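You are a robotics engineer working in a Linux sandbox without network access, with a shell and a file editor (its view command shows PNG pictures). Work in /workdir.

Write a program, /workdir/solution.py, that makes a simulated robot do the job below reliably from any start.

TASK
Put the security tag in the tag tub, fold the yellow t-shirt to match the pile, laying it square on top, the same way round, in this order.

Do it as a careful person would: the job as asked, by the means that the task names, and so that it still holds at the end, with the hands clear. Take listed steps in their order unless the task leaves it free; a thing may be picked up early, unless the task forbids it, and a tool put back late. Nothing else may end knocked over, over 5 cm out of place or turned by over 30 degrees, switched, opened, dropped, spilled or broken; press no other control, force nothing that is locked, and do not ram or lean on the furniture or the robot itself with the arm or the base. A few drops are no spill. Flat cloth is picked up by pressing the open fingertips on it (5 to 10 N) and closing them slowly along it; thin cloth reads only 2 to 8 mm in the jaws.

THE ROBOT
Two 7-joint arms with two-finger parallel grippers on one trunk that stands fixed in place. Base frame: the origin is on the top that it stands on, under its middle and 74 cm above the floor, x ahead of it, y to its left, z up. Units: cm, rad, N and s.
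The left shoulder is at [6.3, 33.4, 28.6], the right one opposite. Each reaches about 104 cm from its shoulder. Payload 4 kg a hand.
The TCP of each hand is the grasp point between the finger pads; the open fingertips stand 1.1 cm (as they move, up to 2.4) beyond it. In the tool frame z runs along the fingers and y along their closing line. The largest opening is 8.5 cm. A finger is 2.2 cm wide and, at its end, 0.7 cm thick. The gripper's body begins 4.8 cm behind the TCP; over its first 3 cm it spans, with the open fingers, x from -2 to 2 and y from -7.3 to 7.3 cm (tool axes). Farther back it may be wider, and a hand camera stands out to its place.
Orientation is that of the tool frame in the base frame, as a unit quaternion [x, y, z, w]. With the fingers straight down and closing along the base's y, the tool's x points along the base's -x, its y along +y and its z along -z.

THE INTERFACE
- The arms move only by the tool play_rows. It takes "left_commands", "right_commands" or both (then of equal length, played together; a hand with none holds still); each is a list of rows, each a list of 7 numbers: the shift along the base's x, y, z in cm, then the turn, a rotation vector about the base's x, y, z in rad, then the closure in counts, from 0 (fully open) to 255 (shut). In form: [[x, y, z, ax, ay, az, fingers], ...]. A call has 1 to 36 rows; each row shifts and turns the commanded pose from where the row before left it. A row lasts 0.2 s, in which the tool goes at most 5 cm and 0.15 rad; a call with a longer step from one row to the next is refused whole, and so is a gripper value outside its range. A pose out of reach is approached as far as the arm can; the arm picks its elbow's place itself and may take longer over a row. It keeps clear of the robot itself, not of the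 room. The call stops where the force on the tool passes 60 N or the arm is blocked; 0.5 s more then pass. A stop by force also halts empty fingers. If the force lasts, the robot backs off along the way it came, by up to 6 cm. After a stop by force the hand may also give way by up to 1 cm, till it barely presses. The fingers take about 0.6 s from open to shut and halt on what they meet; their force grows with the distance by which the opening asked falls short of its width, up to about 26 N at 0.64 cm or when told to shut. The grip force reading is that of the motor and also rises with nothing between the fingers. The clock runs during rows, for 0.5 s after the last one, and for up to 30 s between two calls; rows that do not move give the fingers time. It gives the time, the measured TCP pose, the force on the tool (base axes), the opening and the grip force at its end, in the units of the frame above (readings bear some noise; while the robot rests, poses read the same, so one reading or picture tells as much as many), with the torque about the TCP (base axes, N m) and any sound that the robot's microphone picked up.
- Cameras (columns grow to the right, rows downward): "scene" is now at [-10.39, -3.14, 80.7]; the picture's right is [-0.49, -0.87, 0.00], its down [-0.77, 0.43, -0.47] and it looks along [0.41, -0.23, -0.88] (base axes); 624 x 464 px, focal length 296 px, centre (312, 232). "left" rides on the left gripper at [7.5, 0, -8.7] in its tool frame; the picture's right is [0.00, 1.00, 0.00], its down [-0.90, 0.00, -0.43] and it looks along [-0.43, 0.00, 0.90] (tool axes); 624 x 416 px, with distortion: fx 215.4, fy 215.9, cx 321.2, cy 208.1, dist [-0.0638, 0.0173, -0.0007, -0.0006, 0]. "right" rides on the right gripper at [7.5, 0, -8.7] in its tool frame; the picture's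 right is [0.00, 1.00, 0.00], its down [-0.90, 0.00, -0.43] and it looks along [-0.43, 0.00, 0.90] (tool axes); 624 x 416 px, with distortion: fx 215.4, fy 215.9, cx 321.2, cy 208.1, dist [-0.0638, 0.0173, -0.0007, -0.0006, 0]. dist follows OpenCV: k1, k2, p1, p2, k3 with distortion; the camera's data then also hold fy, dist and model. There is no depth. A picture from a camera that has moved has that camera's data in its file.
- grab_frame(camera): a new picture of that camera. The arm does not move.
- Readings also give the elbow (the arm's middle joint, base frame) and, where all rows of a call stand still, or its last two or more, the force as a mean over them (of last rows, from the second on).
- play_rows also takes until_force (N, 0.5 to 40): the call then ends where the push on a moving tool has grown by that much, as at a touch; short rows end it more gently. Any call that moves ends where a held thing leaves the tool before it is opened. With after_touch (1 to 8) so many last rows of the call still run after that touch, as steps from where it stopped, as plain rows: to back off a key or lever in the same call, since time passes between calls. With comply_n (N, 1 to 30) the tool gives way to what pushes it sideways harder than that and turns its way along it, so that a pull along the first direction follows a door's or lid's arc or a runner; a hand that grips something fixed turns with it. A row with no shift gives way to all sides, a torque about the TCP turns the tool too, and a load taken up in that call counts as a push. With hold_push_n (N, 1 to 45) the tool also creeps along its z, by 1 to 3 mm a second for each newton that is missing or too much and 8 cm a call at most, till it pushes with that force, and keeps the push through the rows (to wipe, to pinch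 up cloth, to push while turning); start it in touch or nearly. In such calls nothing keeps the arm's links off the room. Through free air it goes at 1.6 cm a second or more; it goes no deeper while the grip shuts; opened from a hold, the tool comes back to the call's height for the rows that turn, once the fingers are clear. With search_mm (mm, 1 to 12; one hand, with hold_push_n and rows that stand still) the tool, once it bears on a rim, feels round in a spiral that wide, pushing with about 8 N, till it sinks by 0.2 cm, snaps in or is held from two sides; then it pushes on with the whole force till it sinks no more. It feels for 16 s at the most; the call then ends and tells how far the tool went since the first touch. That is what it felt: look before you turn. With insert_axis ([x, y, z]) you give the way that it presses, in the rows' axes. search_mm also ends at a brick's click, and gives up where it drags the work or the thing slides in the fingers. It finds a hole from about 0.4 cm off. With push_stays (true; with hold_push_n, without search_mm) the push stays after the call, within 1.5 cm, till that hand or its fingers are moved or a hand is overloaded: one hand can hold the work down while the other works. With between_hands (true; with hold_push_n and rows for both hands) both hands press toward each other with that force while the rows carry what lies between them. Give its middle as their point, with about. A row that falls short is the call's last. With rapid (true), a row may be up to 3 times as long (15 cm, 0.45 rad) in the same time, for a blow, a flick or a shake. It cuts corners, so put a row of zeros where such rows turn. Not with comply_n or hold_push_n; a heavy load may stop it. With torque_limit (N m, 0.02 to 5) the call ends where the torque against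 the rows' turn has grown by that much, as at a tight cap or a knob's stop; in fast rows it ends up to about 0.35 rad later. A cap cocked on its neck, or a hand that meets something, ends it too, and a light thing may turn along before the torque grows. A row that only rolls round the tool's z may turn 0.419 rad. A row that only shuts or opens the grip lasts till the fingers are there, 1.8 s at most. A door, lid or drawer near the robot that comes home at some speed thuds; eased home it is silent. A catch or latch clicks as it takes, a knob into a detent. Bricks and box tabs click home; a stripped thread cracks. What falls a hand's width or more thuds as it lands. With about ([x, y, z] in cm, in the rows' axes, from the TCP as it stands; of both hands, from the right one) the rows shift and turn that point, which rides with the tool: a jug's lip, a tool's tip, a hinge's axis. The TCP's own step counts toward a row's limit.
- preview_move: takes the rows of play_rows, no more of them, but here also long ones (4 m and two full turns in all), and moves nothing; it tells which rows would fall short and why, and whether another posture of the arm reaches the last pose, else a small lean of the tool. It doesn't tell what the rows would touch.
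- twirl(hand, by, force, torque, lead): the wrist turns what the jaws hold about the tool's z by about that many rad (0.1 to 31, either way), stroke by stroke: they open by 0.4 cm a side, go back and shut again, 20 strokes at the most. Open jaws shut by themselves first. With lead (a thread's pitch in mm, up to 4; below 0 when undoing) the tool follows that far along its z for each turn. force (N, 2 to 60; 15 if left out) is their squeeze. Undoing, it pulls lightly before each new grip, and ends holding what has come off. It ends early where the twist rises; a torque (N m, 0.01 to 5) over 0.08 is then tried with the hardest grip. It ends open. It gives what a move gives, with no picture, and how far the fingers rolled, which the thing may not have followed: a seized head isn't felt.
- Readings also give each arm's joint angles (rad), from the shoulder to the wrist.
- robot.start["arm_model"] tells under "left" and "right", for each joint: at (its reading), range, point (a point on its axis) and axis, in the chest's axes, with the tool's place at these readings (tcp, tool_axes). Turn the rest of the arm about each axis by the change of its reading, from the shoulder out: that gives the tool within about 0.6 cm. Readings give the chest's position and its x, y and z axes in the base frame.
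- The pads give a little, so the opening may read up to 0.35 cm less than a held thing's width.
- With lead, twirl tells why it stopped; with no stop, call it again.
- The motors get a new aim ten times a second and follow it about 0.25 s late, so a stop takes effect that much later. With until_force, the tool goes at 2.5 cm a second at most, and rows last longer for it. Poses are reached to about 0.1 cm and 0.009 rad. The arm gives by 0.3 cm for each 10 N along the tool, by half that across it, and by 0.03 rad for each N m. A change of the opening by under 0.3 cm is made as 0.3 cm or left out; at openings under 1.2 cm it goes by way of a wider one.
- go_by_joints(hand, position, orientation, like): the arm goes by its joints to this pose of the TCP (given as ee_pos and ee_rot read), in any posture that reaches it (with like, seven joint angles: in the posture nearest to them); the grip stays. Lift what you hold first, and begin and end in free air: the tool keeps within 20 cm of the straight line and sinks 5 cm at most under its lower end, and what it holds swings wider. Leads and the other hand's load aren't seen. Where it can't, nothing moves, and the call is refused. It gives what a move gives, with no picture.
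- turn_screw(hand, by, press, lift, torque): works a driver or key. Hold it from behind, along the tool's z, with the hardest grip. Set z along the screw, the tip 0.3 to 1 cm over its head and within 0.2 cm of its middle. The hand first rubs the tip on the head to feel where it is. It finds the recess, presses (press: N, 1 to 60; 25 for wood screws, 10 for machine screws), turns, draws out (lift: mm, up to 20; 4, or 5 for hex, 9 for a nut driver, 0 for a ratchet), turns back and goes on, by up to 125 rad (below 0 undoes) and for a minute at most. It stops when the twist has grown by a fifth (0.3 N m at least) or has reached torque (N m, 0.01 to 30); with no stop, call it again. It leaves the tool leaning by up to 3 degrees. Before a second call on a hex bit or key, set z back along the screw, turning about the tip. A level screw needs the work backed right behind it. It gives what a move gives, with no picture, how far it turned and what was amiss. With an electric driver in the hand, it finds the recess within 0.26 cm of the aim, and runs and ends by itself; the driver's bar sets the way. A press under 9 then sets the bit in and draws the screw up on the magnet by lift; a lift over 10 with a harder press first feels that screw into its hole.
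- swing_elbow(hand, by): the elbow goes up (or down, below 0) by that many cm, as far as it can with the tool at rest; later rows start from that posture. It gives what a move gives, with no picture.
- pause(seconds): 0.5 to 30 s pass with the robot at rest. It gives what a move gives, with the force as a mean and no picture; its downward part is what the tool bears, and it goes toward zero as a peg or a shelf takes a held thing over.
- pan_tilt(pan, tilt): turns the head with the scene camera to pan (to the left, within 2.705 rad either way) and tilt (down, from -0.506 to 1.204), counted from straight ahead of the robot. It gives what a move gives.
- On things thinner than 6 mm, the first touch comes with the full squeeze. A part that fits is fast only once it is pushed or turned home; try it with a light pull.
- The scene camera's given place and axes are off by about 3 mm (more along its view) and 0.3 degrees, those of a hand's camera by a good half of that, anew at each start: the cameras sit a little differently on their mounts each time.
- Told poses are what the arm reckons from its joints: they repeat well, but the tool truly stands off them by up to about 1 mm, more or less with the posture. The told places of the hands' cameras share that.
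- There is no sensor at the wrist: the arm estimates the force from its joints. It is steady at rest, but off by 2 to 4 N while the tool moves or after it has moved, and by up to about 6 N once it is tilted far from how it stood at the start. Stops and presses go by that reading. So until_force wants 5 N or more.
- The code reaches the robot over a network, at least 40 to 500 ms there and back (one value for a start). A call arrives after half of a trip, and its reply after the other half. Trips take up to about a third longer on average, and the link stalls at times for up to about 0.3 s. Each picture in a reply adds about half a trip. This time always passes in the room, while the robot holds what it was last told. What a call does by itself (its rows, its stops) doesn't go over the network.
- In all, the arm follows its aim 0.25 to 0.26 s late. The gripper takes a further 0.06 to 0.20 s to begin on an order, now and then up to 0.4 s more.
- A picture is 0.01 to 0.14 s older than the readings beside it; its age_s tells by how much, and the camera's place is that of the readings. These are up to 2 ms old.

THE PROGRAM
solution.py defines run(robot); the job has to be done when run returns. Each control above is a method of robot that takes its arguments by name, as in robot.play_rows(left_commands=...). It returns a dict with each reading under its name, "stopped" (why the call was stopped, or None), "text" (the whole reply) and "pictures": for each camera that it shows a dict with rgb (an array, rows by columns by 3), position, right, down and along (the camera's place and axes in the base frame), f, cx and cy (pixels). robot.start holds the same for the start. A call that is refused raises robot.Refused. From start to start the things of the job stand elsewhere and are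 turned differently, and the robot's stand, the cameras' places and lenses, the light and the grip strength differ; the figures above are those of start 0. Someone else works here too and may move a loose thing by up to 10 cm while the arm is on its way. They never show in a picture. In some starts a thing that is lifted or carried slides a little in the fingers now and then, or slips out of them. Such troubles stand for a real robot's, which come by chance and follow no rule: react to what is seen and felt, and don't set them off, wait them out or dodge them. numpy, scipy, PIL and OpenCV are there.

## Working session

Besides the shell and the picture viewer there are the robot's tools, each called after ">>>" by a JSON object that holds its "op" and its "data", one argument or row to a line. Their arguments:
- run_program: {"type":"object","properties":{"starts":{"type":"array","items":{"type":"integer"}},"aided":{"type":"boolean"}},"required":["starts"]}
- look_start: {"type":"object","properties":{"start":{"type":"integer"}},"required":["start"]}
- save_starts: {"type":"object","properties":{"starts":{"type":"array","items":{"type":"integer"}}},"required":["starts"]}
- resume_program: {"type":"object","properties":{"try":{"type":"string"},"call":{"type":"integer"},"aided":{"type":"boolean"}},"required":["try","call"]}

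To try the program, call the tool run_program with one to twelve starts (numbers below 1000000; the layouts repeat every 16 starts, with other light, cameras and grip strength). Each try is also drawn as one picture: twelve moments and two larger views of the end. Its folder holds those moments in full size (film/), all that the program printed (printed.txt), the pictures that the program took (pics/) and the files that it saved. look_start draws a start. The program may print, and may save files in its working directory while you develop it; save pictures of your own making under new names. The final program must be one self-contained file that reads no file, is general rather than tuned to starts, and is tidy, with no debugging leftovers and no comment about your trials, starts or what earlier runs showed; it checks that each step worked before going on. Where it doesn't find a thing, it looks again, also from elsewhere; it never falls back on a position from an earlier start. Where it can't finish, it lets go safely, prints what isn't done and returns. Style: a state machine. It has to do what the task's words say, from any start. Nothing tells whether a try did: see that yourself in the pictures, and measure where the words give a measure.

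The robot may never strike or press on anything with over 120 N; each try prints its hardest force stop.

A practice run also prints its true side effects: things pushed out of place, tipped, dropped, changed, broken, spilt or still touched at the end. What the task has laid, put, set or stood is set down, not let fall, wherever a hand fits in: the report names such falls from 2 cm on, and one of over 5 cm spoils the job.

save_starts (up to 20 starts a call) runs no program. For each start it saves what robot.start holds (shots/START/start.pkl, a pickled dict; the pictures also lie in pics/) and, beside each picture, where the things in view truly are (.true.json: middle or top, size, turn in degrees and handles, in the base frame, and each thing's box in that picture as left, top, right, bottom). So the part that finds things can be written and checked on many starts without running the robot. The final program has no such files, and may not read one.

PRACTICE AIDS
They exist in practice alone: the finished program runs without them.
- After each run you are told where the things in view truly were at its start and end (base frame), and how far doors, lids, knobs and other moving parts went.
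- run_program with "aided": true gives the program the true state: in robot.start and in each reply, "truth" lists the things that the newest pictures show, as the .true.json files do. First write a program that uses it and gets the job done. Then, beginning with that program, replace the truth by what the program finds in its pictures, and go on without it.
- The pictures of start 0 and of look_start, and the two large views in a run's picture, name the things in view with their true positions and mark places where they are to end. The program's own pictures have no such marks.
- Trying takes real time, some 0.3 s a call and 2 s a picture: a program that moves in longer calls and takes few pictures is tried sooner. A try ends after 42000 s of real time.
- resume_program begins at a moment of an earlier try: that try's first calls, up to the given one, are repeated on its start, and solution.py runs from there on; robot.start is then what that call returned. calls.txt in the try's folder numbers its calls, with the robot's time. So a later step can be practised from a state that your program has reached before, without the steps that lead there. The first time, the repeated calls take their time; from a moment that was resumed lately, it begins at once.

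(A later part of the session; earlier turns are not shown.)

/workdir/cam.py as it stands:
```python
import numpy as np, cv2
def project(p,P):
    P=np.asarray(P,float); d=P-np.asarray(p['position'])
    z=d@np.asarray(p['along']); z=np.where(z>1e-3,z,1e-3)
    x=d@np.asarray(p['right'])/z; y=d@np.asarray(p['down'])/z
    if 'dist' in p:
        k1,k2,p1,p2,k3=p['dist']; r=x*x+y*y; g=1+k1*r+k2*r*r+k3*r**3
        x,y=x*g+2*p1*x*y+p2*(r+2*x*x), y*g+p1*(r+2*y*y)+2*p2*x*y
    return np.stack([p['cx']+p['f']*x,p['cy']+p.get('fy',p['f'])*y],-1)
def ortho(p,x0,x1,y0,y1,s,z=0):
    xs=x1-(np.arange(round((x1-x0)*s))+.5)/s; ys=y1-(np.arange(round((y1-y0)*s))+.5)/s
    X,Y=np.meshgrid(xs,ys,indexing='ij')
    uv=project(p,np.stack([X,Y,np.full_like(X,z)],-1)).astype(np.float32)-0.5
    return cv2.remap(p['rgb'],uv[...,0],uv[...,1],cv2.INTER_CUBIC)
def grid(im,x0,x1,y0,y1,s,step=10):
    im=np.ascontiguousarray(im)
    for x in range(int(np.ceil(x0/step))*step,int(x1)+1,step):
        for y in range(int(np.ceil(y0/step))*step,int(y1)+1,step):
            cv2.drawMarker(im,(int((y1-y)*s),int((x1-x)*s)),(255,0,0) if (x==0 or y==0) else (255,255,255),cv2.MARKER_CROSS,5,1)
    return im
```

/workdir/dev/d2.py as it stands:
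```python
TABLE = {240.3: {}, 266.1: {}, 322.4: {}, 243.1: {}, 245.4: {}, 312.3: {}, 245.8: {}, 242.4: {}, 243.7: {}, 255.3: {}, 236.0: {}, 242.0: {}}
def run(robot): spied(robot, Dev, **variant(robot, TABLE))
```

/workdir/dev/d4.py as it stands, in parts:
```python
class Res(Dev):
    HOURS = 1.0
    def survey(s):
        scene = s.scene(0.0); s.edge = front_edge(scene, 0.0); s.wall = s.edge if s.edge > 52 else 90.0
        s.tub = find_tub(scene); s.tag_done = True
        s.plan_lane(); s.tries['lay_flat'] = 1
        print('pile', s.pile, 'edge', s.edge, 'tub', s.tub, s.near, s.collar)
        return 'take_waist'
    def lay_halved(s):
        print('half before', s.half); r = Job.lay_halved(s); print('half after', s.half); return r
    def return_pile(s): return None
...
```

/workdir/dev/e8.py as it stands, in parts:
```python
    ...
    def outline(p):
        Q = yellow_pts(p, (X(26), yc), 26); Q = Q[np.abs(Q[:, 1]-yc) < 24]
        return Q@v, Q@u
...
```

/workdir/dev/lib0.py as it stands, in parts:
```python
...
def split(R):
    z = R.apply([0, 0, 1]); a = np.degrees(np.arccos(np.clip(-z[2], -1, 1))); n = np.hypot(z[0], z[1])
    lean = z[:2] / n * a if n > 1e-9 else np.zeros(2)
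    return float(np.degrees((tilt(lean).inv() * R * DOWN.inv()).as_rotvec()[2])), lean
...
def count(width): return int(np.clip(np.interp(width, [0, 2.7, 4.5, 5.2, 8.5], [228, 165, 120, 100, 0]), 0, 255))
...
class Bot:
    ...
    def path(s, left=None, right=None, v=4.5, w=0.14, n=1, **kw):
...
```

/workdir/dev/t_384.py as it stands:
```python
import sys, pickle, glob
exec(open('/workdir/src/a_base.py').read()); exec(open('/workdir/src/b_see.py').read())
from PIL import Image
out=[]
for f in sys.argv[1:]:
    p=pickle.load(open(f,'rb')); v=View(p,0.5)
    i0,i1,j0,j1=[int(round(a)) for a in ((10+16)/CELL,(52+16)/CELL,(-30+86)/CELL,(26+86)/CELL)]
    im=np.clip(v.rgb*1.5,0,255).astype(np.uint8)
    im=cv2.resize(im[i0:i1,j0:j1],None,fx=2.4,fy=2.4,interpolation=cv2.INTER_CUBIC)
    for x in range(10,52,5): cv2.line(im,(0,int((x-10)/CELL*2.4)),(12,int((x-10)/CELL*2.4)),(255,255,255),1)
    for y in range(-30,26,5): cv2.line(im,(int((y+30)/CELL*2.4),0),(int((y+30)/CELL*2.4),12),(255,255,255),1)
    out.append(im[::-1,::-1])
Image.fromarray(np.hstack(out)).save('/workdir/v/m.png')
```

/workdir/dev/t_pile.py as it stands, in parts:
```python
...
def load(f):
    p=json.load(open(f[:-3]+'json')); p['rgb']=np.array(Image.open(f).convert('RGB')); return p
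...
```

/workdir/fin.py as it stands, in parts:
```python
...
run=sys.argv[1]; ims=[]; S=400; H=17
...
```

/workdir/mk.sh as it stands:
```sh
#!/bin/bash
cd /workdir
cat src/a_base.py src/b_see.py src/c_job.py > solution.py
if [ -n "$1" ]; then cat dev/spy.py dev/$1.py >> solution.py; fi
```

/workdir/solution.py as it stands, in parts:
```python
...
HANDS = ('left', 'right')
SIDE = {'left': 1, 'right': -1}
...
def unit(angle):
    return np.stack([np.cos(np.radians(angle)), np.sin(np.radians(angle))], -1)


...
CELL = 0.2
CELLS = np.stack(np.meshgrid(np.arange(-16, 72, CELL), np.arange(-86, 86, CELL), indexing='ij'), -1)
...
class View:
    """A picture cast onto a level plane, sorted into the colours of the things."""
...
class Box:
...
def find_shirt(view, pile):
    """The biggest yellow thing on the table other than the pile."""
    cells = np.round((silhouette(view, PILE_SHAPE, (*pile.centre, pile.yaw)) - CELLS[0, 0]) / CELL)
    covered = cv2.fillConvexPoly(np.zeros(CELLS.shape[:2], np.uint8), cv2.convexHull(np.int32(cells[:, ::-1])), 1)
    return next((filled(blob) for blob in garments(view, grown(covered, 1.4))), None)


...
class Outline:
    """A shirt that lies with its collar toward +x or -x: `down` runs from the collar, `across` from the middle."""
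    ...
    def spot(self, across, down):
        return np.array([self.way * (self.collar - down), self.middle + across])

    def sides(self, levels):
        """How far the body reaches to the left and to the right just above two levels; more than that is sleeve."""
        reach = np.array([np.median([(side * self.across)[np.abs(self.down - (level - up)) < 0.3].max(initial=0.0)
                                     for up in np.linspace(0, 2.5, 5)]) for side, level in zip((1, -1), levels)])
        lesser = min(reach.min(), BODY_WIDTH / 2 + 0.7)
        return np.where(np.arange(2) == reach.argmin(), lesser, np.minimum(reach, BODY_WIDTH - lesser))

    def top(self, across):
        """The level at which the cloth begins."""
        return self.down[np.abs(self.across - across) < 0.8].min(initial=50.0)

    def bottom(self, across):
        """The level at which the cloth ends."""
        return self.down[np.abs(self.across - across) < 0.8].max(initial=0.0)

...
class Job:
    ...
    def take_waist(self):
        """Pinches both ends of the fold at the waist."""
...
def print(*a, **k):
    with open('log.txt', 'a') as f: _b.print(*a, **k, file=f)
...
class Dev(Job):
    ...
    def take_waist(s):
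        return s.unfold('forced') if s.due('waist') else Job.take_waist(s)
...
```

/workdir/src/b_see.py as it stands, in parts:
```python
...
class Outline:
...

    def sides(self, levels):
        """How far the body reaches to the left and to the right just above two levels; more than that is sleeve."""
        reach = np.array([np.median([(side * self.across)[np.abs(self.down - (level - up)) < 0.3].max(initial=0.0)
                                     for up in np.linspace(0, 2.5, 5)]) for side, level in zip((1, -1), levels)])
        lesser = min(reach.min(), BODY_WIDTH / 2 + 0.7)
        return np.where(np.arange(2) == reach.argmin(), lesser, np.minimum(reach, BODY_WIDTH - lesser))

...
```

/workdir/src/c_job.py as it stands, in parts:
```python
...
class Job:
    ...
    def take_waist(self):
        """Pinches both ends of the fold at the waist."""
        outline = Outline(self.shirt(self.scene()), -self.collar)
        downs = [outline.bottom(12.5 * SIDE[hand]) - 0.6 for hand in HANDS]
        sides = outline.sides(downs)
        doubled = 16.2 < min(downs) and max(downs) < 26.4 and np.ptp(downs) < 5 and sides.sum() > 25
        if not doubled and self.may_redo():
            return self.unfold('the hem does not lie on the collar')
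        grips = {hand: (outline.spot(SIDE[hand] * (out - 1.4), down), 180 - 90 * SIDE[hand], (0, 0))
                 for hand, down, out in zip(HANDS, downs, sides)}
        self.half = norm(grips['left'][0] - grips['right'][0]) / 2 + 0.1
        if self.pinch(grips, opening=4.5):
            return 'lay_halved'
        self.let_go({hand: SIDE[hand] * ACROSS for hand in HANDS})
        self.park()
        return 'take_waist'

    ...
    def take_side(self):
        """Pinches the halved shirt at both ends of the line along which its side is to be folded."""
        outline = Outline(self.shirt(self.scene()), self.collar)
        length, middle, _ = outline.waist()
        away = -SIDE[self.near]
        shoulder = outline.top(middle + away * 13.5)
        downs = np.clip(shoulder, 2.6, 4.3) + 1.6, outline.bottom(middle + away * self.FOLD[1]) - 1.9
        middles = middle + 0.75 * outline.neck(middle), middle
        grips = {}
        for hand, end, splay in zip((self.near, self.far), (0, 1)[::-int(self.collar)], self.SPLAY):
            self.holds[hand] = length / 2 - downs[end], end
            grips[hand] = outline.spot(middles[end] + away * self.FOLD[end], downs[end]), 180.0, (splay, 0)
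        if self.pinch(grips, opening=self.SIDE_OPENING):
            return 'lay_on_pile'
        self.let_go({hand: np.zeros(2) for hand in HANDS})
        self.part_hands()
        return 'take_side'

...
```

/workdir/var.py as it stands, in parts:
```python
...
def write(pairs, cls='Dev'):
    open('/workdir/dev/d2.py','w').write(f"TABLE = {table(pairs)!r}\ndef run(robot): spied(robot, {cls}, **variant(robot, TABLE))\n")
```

```bash
cd /workdir; ./mk.sh; cat > dev/t_edge2.py <<'EOF'
import sys,glob,pickle; sys.path.insert(0,'/workdir')
from solution import *
from stage import tile,sheet
fs=sorted(glob.glob('/workdir/runs/*/p*take_waist.pkl'))[::-1]
ims=[];size,half=300,24;D=[]
for f in fs:
    p=dict(pickle.load(open(f,'rb'))); p['position']=np.array(p['position'])+[*p.get('shift',(0,0)),0]; v=View(p,0.5)
    if not p.get('pile'): continue
    pile=Box(*p['pile'],0); col=np.sign(unit(pile.yaw)[0]); m=find_shirt(v,pile); o=Outline(m,-col)
    R=lambda s,a,b:np.median([(s*o.across)[np.abs(o.down-l)<0.3].max(initial=0) for l in np.linspace(a,b,5)])
    bs=[o.bottom(12.5*s) for s in (1,-1)]; A=o.sides([b-.6 for b in bs])
    if min(bs)<16.8: continue
    H=np.array([R(s,o.top(s*12.5)+1,o.top(s*12.5)+3.5) for s in (1,-1)])
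    D.append(A-H)
    if (A-H).max()>1.0:
        print(f.split('runs/')[1][:18],np.round(bs,1),A.round(1),H.round(1))
        c=CELLS[m].mean(0); i,j=np.round((c-CELLS[0,0])/CELL).astype(int); r=120
        im=np.clip(v.rgb*1.3,0,255).astype(np.uint8).copy()
        for s,b,a,h in zip((1,-1),bs,A,H):
            for x,colr in ((a-1.4,(255,0,0)),(min(a,h+0.7)-1.4,(0,160,0))):
                q=np.round((o.spot(s*x,b-.6)-CELLS[0,0])/CELL).astype(int); cv2.circle(im,(int(q[1]),int(q[0])),2,colr,-1)
        ims.append(cv2.resize(im[max(i-80,0):i+80,j-r:j+r][::-1,::-1],(420,280),interpolation=cv2.INTER_CUBIC))
D=np.array(D); print(len(D),np.percentile(D,[0,5,25,50,75,90,95,100]).round(1))
from PIL import Image
ims=ims[:16]
while len(ims)%4: ims.append(ims[0]*0)
Image.fromarray(np.vstack([np.hstack(ims[i:i+4]) for i in range(0,len(ims),4)])).save('/workdir/v/m.png')
EOF
python dev/t_edge2.py
```

```text
030_start384/p004_ [19.2 18.6] [16.6 16. ] [13.8 16.8]
025_start367/p040_ [20.8 20.8] [16.4 16.2] [14. 17.]
025_start366/p040_ [21.6 21.8] [16.2 16. ] [15.6 14.2]
025_start365/p156_ [21.  20.8] [15.8 16.8] [14.4 15.6]
025_start365/p046_ [21.  21.2] [15.6 17. ] [14.2 17.2]
025_start363/p040_ [22.2 22. ] [16.2 16.4] [16.4 14.6]
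025_start362/p047_ [20.8 20.8] [15.8 16.4] [14.8 16.4]
025_start358/p040_ [18.  17.8] [15.8 16.2] [14.  16.6]
025_start357/p040_ [18. 18.] [16.2 16. ] [14.  16.6]
025_start355/p054_ [22.6 22.6] [15.8 16.8] [16.2 14.4]
025_start355/p045_ [23.  22.2] [15.6 17. ] [16.6 14.2]
025_start355/p040_ [23.  22.6] [16.  16.6] [16.4 14. ]
025_start354/p047_ [21.4 21. ] [16.  16.4] [16.2 14.8]
025_start352/p047_ [21.8 22.2] [16.2 16.4] [14.8 16.4]
024_start351/p076_ [19.  19.2] [17.  15.4] [15.8 15.4]
024_start346/p095_ [18.8 18.6] [14.  16.4] [15. 15.]
024_start345/p081_ [21.  20.8] [16. 16.] [14.8 15.6]
024_start343/p085_ [19. 19.] [16.6 15.4] [15.2 16.2]
024_start342/p141_ [18.4 19.4] [16.4 15.4] [14.  15.2]
024_start342/p072_ [20.2 20.6] [16.4 16.2] [15.  15.4]
022_start335/p040_ [20.6 20.6] [16.2 16.4] [14.8 16.4]
022_start333/p121_ [19.8 19.8] [16.6 16. ] [15.4 14.2]
022_start333/p040_ [19.4 20.2] [17.  15.6] [15.  15.2]
022_start329/p076_ [20.6 20.4] [15.6 17. ] [17.8 14.2]
022_start329/p042_ [22.2 21.8] [15.8 16.8] [15.  14.8]
022_start327/p040_ [18.2 19.2] [17.2 15.2] [14.8 15.4]
022_start325/p092_ [20.6 21. ] [15.8 16.6] [15.  15.4]
022_start324/p041_ [21.6 22. ] [16.2 16. ] [15. 15.]
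019_start335/p040_ [20.2 21. ] [17.  15.6] [15.  16.2]
019_start334/p040_ [23.2 23. ] [16.4 16.2] [16.2 14.2]
019_start329/p042_ [23.  22.6] [15.8 16.2] [15.8 14.4]
019_start327/p040_ [20.  20.6] [15.8 16. ] [14.4 16.4]
019_start324/p041_ [22.  22.2] [16.4 16. ] [16.6 14. ]
019_start323/p040_ [22.8 22.8] [16.2 16.4] [15.8 14.8]
019_start322/p040_ [23.  22.8] [16.2 16.4] [16.6 14.2]
019_start321/p041_ [21.2 20.4] [16.4 16.2] [13.4 16.6]
019_start320/p047_ [20.8 21.2] [16.2 16.4] [14.6 16.6]
017_start7/p040_ta [21.4 21.4] [15.8 16.4] [14.6 17. ]
017_start2/p038_ta [32.4 34.4] [16.  16.6] [15.2 14. ]
017_start13/p040_t [21.4 21.4] [15.4 17.2] [14.2 17.2]
64 [-3.  -1.2 -0.3  0.4  1.4  2.   2.4  3. ]
```

View /workdir/v/m.png

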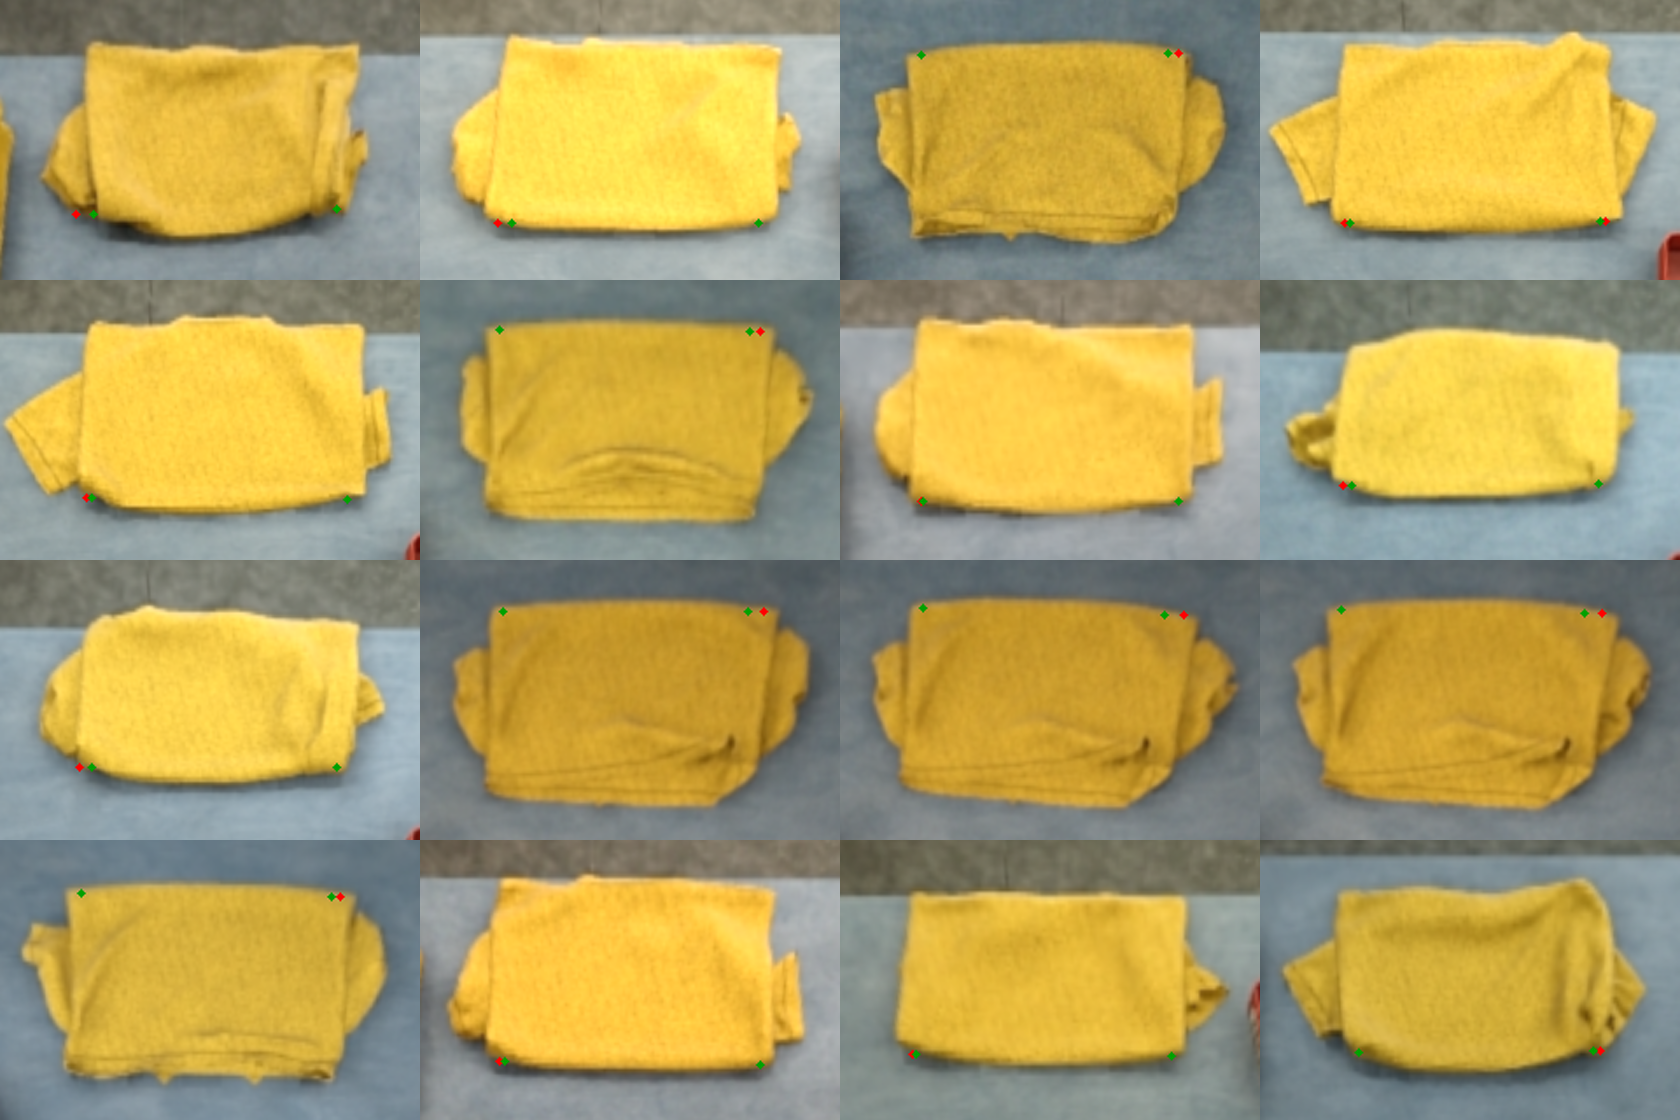

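```bash
cd /workdir; python - <<'EOF'
s=open('dev/t_edge2.py').read()
s=s.replace("    if (A-H).max()>1.0:","    W=np.array([R(s,b-.6-2.5,b-.6) for s,b in zip((1,-1),bs)])\n    if (W-A).max()>0.3 or min(bs)<19.3:")
s=s.replace("A.round(1),H.round(1))","A.round(1),H.round(1),'raw',W.round(1))")
s=s.replace("min(a,h+0.7)-1.4","min(a,h+0.3)-1.4")
open('dev/t_edge2.py','w').write(s)
EOF
python dev/t_edge2.py
```

```text
030_start384/p004_ [19.2 18.6] [16.6 16. ] [13.8 16.8] raw [16.6 16. ]
025_start367/p040_ [20.8 20.8] [16.4 16.2] [14. 17.] raw [16.4 16.8]
025_start365/p156_ [21.  20.8] [15.8 16.8] [14.4 15.6] raw [15.8 17.2]
025_start365/p046_ [21.  21.2] [15.6 17. ] [14.2 17.2] raw [19.2 17.4]
025_start365/p040_ [20.4 20.8] [15.6 17. ] [14.6 17. ] raw [18.6 17.2]
025_start360/p040_ [17.6 18.4] [15.8 16.8] [15.2 16. ] raw [17.8 16.8]
025_start358/p040_ [18.  17.8] [15.8 16.2] [14.  16.6] raw [15.8 16.2]
025_start357/p040_ [18. 18.] [16.2 16. ] [14.  16.6] raw [16.2 16. ]
025_start355/p040_ [23.  22.6] [16.  16.6] [16.4 14. ] raw [16. 17.]
024_start351/p076_ [19.  19.2] [17.  15.4] [15.8 15.4] raw [17.  15.4]
024_start351/p040_ [18.2 18.6] [16.  16.6] [16.6 16.8] raw [16. 17.]
024_start346/p095_ [18.8 18.6] [14.  16.4] [15. 15.] raw [14.  16.4]
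024_start346/p069_ [18.4 19.4] [15.6 14.8] [15.2 14.8] raw [15.6 14.8]
024_start343/p085_ [19. 19.] [16.6 15.4] [15.2 16.2] raw [16.6 15.4]
024_start342/p141_ [18.4 19.4] [16.4 15.4] [14.  15.2] raw [16.4 15.4]
024_start340/p107_ [20.2 17.2] [13.8 17.6] [14.2 17. ] raw [13.8 17.6]
022_start335/p040_ [20.6 20.6] [16.2 16.4] [14.8 16.4] raw [17.  16.4]
022_start329/p076_ [20.6 20.4] [15.6 17. ] [17.8 14.2] raw [15.6 17.8]
022_start327/p040_ [18.2 19.2] [17.2 15.2] [14.8 15.4] raw [17.2 15.2]
022_start320/p070_ [19.  19.4] [15.6 15.2] [15.2 15.6] raw [15.6 15.2]
019_start331/p040_ [21.  20.8] [16.2 16.4] [15.8 15.4] raw [16.2 17. ]
019_start323/p040_ [22.8 22.8] [16.2 16.4] [15.8 14.8] raw [16.2 17. ]
019_start321/p041_ [21.2 20.4] [16.4 16.2] [13.4 16.6] raw [16.4 17.2]
017_start2/p038_ta [32.4 34.4] [16.  16.6] [15.2 14. ] raw [16.  17.6]
017_start12/p040_t [22.4 22.6] [16.4 16.2] [15.8 16.2] raw [16.4 16.6]
64 [-3.  -1.2 -0.3  0.4  1.4  2.   2.4  3. ]
```

View /workdir/v/m.png

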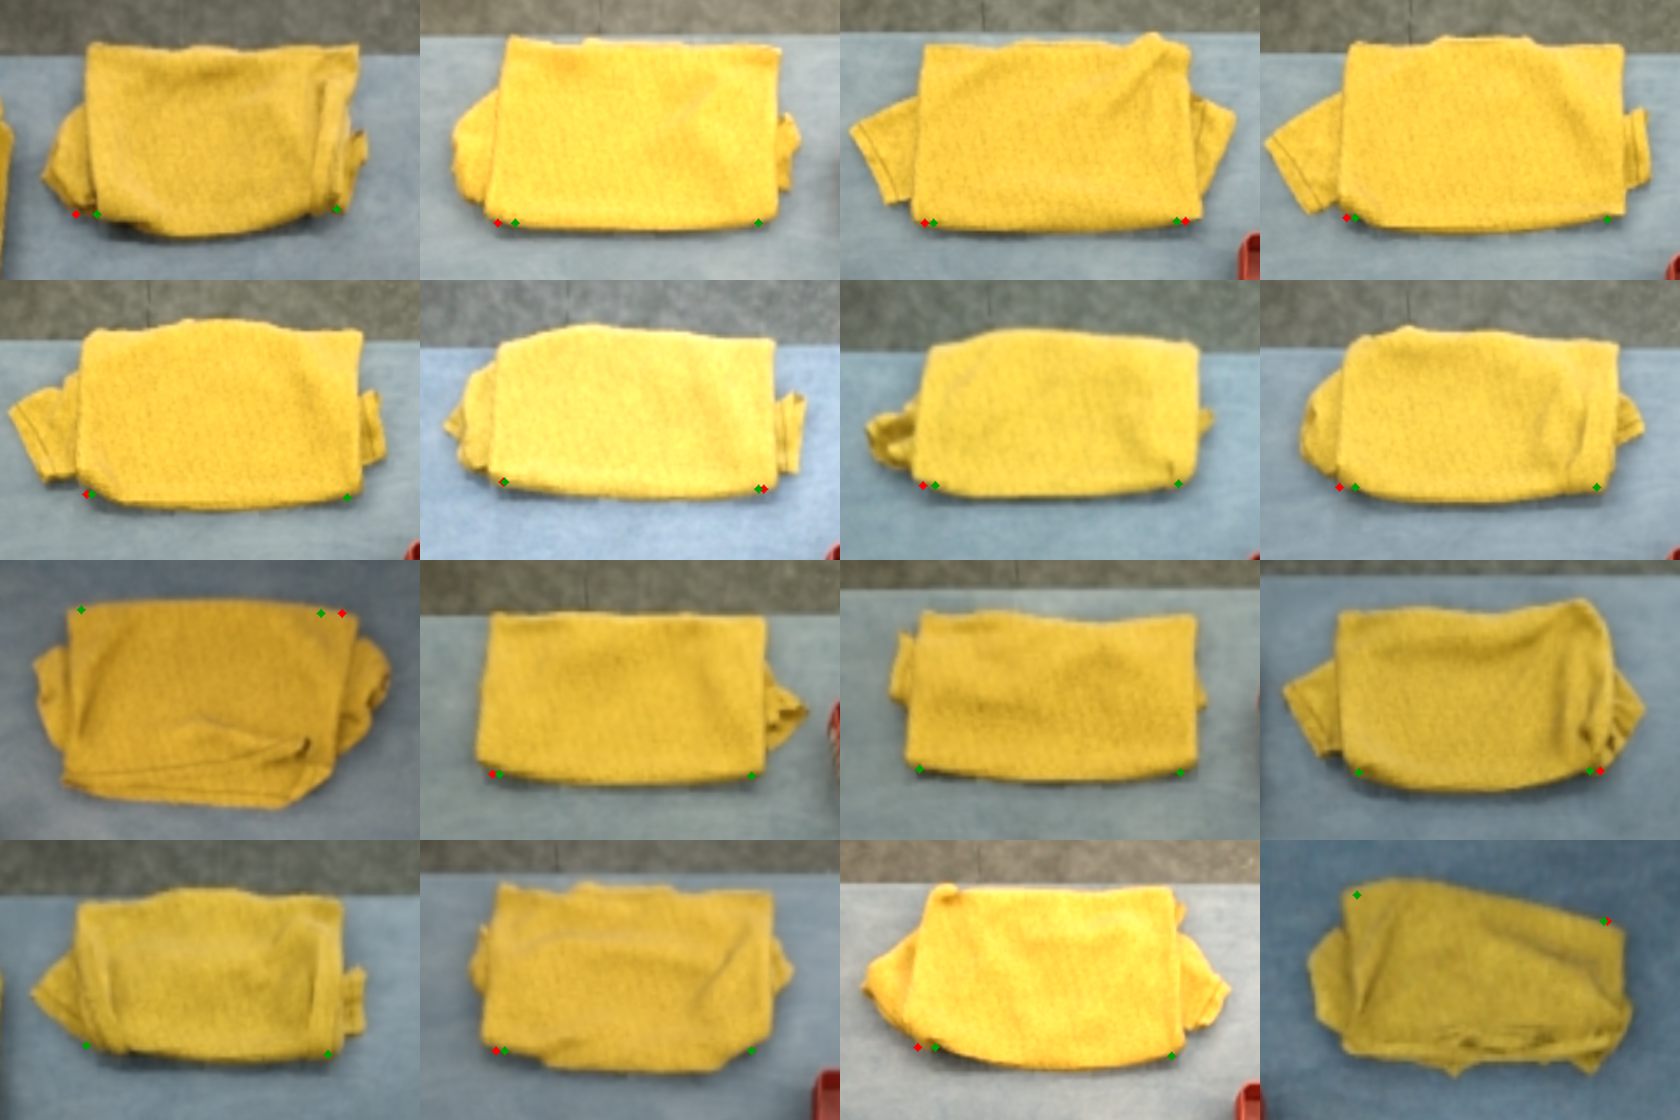

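```bash
cd /workdir; python - <<'EOF'
def rep(a,b):
    global s
    assert s.count(a)==1,(a,s.count(a))
    s=s.replace(a,b)
p='src/b_see.py'; s=open(p).read()
rep('''    def sides(self, levels):
        """How far the body reaches to the left and to the right just above two levels; more than that is sleeve."""
        reach = np.array([np.median([(side * self.across)[np.abs(self.down - (level - up)) < 0.3].max(initial=0.0)
                                     for up in np.linspace(0, 2.5, 5)]) for side, level in zip((1, -1), levels)])
''','''    def reach(self, side, level):
        """How far the cloth reaches to a side just above a level."""
        return np.median([(side * self.across)[np.abs(self.down - (level - up)) < 0.3].max(initial=0.0)
                          for up in np.linspace(0, 2.5, 5)])

    def sides(self, levels):
        """How far the body reaches to the left and to the right just above two levels; more than that is sleeve."""
        reach = np.array([self.reach(side, level) for side, level in zip((1, -1), levels)])
''')
open(p,'w').write(s)
p='src/c_job.py'; s=open(p).read()
rep('''        grips = {hand: (outline.spot(SIDE[hand] * (out - 1.4), down), 180 - 90 * SIDE[hand], (0, 0))
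                 for hand, down, out in zip(HANDS, downs, sides)}
''','''        grips = {}
        for (hand, side), down, out in zip(SIDE.items(), downs, sides):
            if down < 19.4:     # a sleeve may lie beside so short a fold; there is none beside the hem
                out = min(out, outline.reach(side, outline.top(12.5 * side) + 3.5) + 0.3)
            grips[hand] = outline.spot(side * (out - 1.4), down), 180 - 90 * side, (0, 0)
''')
open(p,'w').write(s)
EOF
sed -i 's/HOURS = 1.0/HOURS = 0.0/' dev/d4.py; python plan.py >/dev/null; ./mk.sh d1; head -1 dev/d2.py >> solution.py; cd dev; timeout 500 python mock.py 336 338 | grep -v NOTE | cut -c1-300 | head; cd ..; ./mk.sh; cp solution.py sol_next.py; ./mk.sh d4
```

```text
===== 336 t 187 survey take_tag place_tag check_tag plan_lane take_sleeve trail take_other_sleeve spread take_corners lay_flat take_waist lay_halved check_halved fetch_pile take_side lay_on_pile inspect return_pile finish
===== 338 t 190 survey take_tag place_tag check_tag plan_lane take_sleeve trail take_other_sleeve spread take_corners lay_flat take_waist lay_halved check_halved fetch_pile take_side lay_on_pile inspect return_pile finish
```

>>> {"op": "resume_program", "data": {
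  "try": "027_start384",
  "call": 51
}}

```text
start 384: the program ran to its end; ended at 202 s after 40 calls; force stops 0; side effects: kid pile was pushed out of place; picture: runs/031_start384/film.png
truly, at the start (base frame, cm): security tag middle [39.6, -46.8, 1.1], turned 13.0 degrees; tag tub top [27.6, -39.1, 0.4], turned 2.0 degrees; yellow t-shirt middle [16.6, -12.3, 2.8], its own corners (two of the hem, then the upper outer ends) [[12.3, -5.8, 0.2], [20.6, -10.8, 0.1], [9.4, -17.2, 0.1], [11.8, -13.2, 3.6]], the middle of its top edge [12.6, -14.2, 2.9], 22% lying open; tag tub middle [27.6, -39.1, 2.5], turned 2.0 degrees
truly, at the end (base frame, cm): security tag middle [27.0, -38.9, 1.5], turned -2.0 degrees; tag tub top [27.6, -39.1, 0.4], turned 2.0 degrees; yellow t-shirt middle [29.3, 30.8, 7.5], its own corners (two of the hem, then the upper outer ends) [[19.5, 28.8, 6.4], [21.7, 31.5, 6.4], [26.7, 28.0, 6.3], [30.8, 32.3, 7.5]], the middle of its top edge [17.2, 32.6, 6.4], 30% lying open; tag tub middle [27.6, -39.1, 2.5], turned 2.0 degrees; folded yellow t-shirt middle [27.4, 31.5, 5.2], turned 83.0 degrees; folded yellow t-shirt middle [27.2, 32.7, 3.1], turned 84.0 degrees; folded yellow t-shirt middle [26.6, 32.4, 1.0], turned 82.0 degrees
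```

```bash
cd /workdir; ./mk.sh; cut -c1-200 runs/031_start384/log.txt | sed -n 8,20p; grep -v '^#' runs/031_start384/log.txt | cut -c1-120 | tail -12; cat fin.py; ls runs/031_start384
```

```text
== take_waist
#4 t=None real=1 grab_frame scene
#5 t=124.4 real=7   l [26.0,12.1,15.0] 90 [0,0] F2 w4.49 q[1.9,0.3,1.3,2.2,-0.4,0.9,1.3] n19 r [26.6,-15.2,15.0] 270 [0,0] F3 w4.51 q[0.3,0.1,-0.5,2.2,0.1,0.8,0.8] n19
#6 t=127.6 real=50   l [26.2,12.0,0.5] 90 [0,0] F14 w0.48 q[1.3,0.6,0.7,2.4,-1.1,0.4,1.9] n13 r [26.8,-15.1,0.4] 270 [1,0] F9 w0.35 q[0.6,0.5,-0.1,2.4,0.5,0.2,0.4] n13
== lay_halved
half before 13.753296305288544
#7 t=130.9 real=70   l [18.0,11.7,27.5] 90 [-24,0] F2 w0.44 q[1.6,0.1,1.0,1.9,-0.3,1.5,1.1] n13 r [18.0,-15.7,27.5] 270 [-24,0] F1 w0.35 q[-0.0,0.1,-0.7,1.9,-0.2,1.5,1.0] n13
#8 t=132.2 real=25   l [18.0,13.5,27.5] 90 [-24,0] F4 w0.44 q[1.6,0.1,1.0,1.9,-0.3,1.5,1.1] n2 r [18.0,-17.5,27.6] 270 [-24,0] F4 w0.35 q[-0.1,0.0,-0.6,1.9,-0.2,1.5,1.1] n2
#9 t=135.4 real=54   l [28.3,12.9,13.3] 90 [-22,0] F1 w0.44 q[1.2,0.6,0.9,1.9,-0.6,1.3,1.6] n9 r [28.3,-16.9,13.3] 270 [-22,0] F0 w0.35 q[0.0,0.5,-0.5,2.0,0.0,1.1,1.0] n9
#10 t=137.8 real=44   l [40.5,13.0,1.8] 90 [-18,0] F1 w0.44 q[0.9,0.9,0.8,1.7,-0.7,1.2,1.8] n9 r [40.5,-16.9,1.7] 270 [-18,0] F2 w0.35 q[0.1,0.8,-0.4,1.7,0.2,0.9,1.0] n9
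#11 t=140.5 real=24   l [42.1,13.0,10.7] 90 [-18,0] F1 w2.93 q[0.9,0.8,0.9,1.6,-0.6,1.4,1.7] n7 r [42.2,-17.0,10.7] 270 [-18,0] F1 w2.84 q[0.0,0.7,-0.5,1.6,0.2,1.2,1.0] n7
#12 t=145.3 real=7   l [39.9,57.9,28.0] 195 [0,0] F1 w2.93 q[0.2,0.6,1.5,1.6,-0.6,1.5,1.0] n17 r [40.0,-58.0,27.9] 165 [0,0] F2 w2.84 q[-0.6,0.3,0.1,1.5,-0.0,1.3,0.4] n17
#13 t=149.9 real=8 go_by_joints  l [40.0,58.0,28.0] 195 [0,0] F1 w2.93 q[-0.6,0.3,0.0,1.5,0.0,1.3,0.4]
== plan_lane
pile Box(centre=array([26.56805793, 30.93719747]), yaw=np.float64(172.89848797627428), misfit=0.41161567871617594) edge 
== take_waist
== lay_halved
half before 13.753296305288544
half after 15.0
== check_halved
== fetch_pile
== take_side
== lay_on_pile
== inspect
== return_pile
# usage: fin.py run : last hand picture of each try, cast onto the shirt's height, in the frame of the true top box
import sys,glob,json,numpy as np,cv2
from PIL import Image
from cam import project
sys.path.insert(0,'.')
def unit(a): return np.array([np.cos(np.radians(a)),np.sin(np.radians(a))])
run=sys.argv[1]; ims=[]; S=400; H=17
for l in open(f'ends_{run}.txt'):
    st,*v=l.split(); bx,by,turn,sx,sy,nx,ny=map(float,v)
    d=f'runs/{run}_start{st}'; f=sorted(glob.glob(d+'/pics/*_left.png')+glob.glob(d+'/pics/*_right.png'))[-1]
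    p=json.load(open(f[:-3]+'json')); p['rgb']=np.array(Image.open(f).convert('RGB'))
    u=unit(turn+90); w=np.array([-u[1],u[0]]); c=np.array([bx,by])
    g=H-(np.arange(S)+.5)*2*H/S; A,B=np.meshgrid(g,g,indexing='ij'); P=c+A[...,None]*u+B[...,None]*w
    uv=project(p,np.dstack([P,np.full_like(A,7.6)])).astype(np.float32)-.5
    im=cv2.remap(p['rgb'],uv[...,0],uv[...,1],cv2.INTER_CUBIC)[:,:,::-1].copy()
    px=lambda a,b:(int((H-b)*S/2/H),int((H-a)*S/2/H))
    cv2.rectangle(im,px(11.45,9.45),px(-11.45,-9.45),(255,255,255),1); cv2.rectangle(im,px(12.95,10.95),px(-12.95,-10.95),(0,0,255),1)
    n=(np.array([nx,ny])-c)@np.array([u,w]).T; m=(np.array([sx,sy])-c)@np.array([u,w]).T
    cv2.circle(im,px(*n),3,(255,0,0),-1); cv2.putText(im,st,(4,16),0,.55,(0,0,255),2)
    print(st,'middle',m.round(1),'neck',n.round(1)); ims.append(im)
while len(ims)%4: ims.append(ims[0]*0)
cv2.imwrite('v/m.png',np.vstack([np.hstack(ims[i:i+4]) for i in range(0,len(ims),4)]))
calls.txt
film
film.png
log.txt
p001_survey.pkl
p002_plan_lane.pkl
p004_take_waist.pkl
p014_check_halved.pkl
p015_fetch_pile.pkl
p017_fetch_pile.pkl
p019_take_side.pkl
p029_lay_on_pile.pkl
p038_inspect.pkl
p040_inspect.pkl
pics
printed.txt
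solution.py
```

View /workdir/runs/031_start384/film.png

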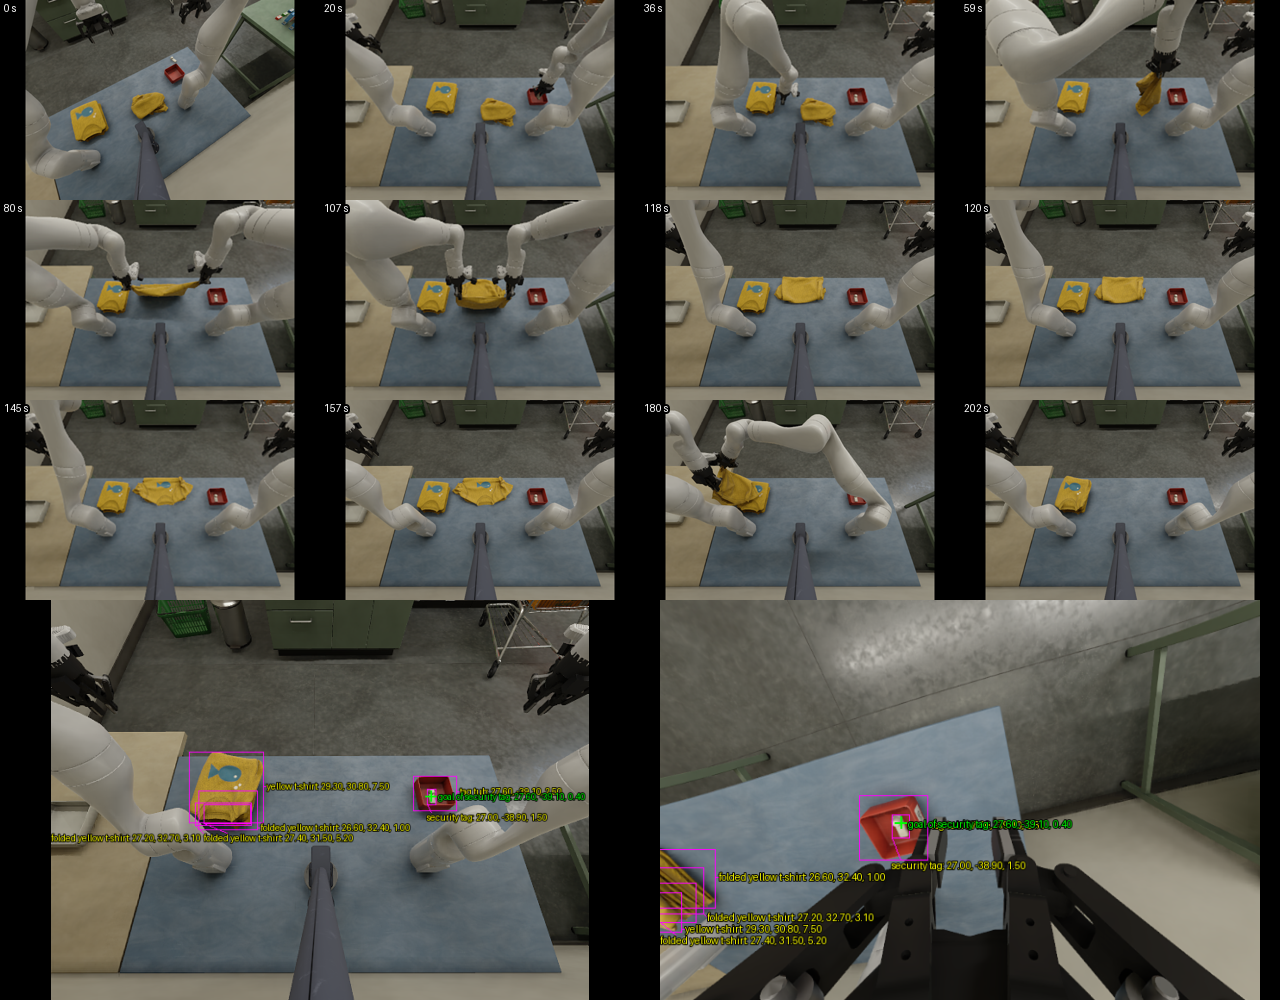

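```bash
cd /workdir; echo "384 27.4 31.5 83 29.3 30.8 17.2 32.6" > ends_031.txt; python fin.py 031; python - <<'EOF'
from PIL import Image
import subprocess
a=Image.open('/workdir/v/m.png').crop((0,0,400,400)).resize((504,504))
subprocess.run('python dev/t_384.py runs/031_start384/p014_check_halved.pkl',shell=True,cwd='/workdir')
b=Image.open('/workdir/v/m.png'); c=Image.new('RGB',(b.width+504,504)); c.paste(b,(0,0)); c.paste(a,(b.width,0)); c.save('/workdir/v/m.png')
EOF
```

```text
384 middle [-2.   0.5] neck [10.3  0.2]
```

View /workdir/v/m.png

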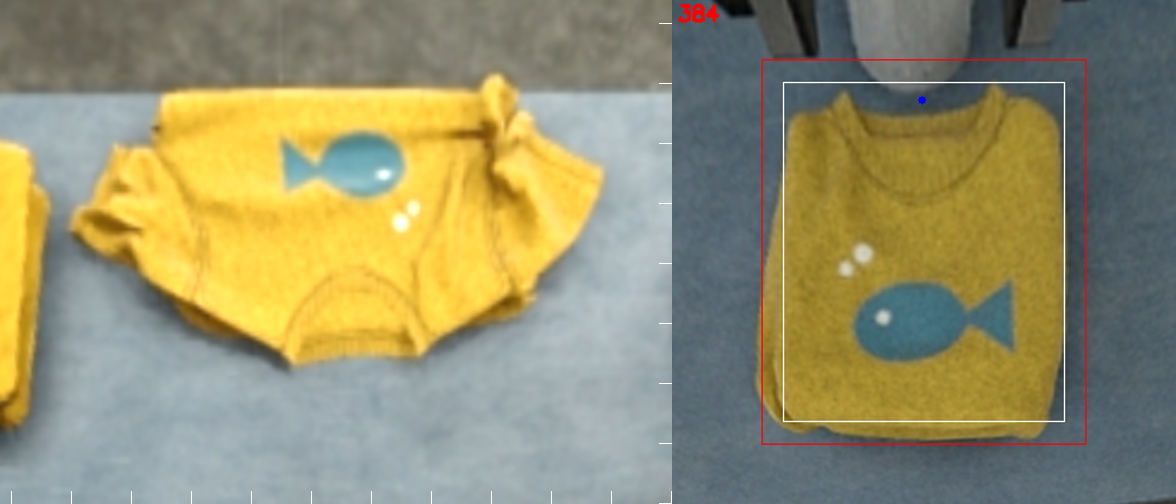

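```bash
cd /workdir; ./mk.sh; cmp solution.py sol_next.py && cp solution.py sol_032.py && cp -r src src_032; awk 'length>120' solution.py | wc -l; python -m pyflakes solution.py 2>&1 | head; tail -3 solution.py
```

```text
0
python3.13: No module named pyflakes

def run(robot):
    Job(robot).run()
```

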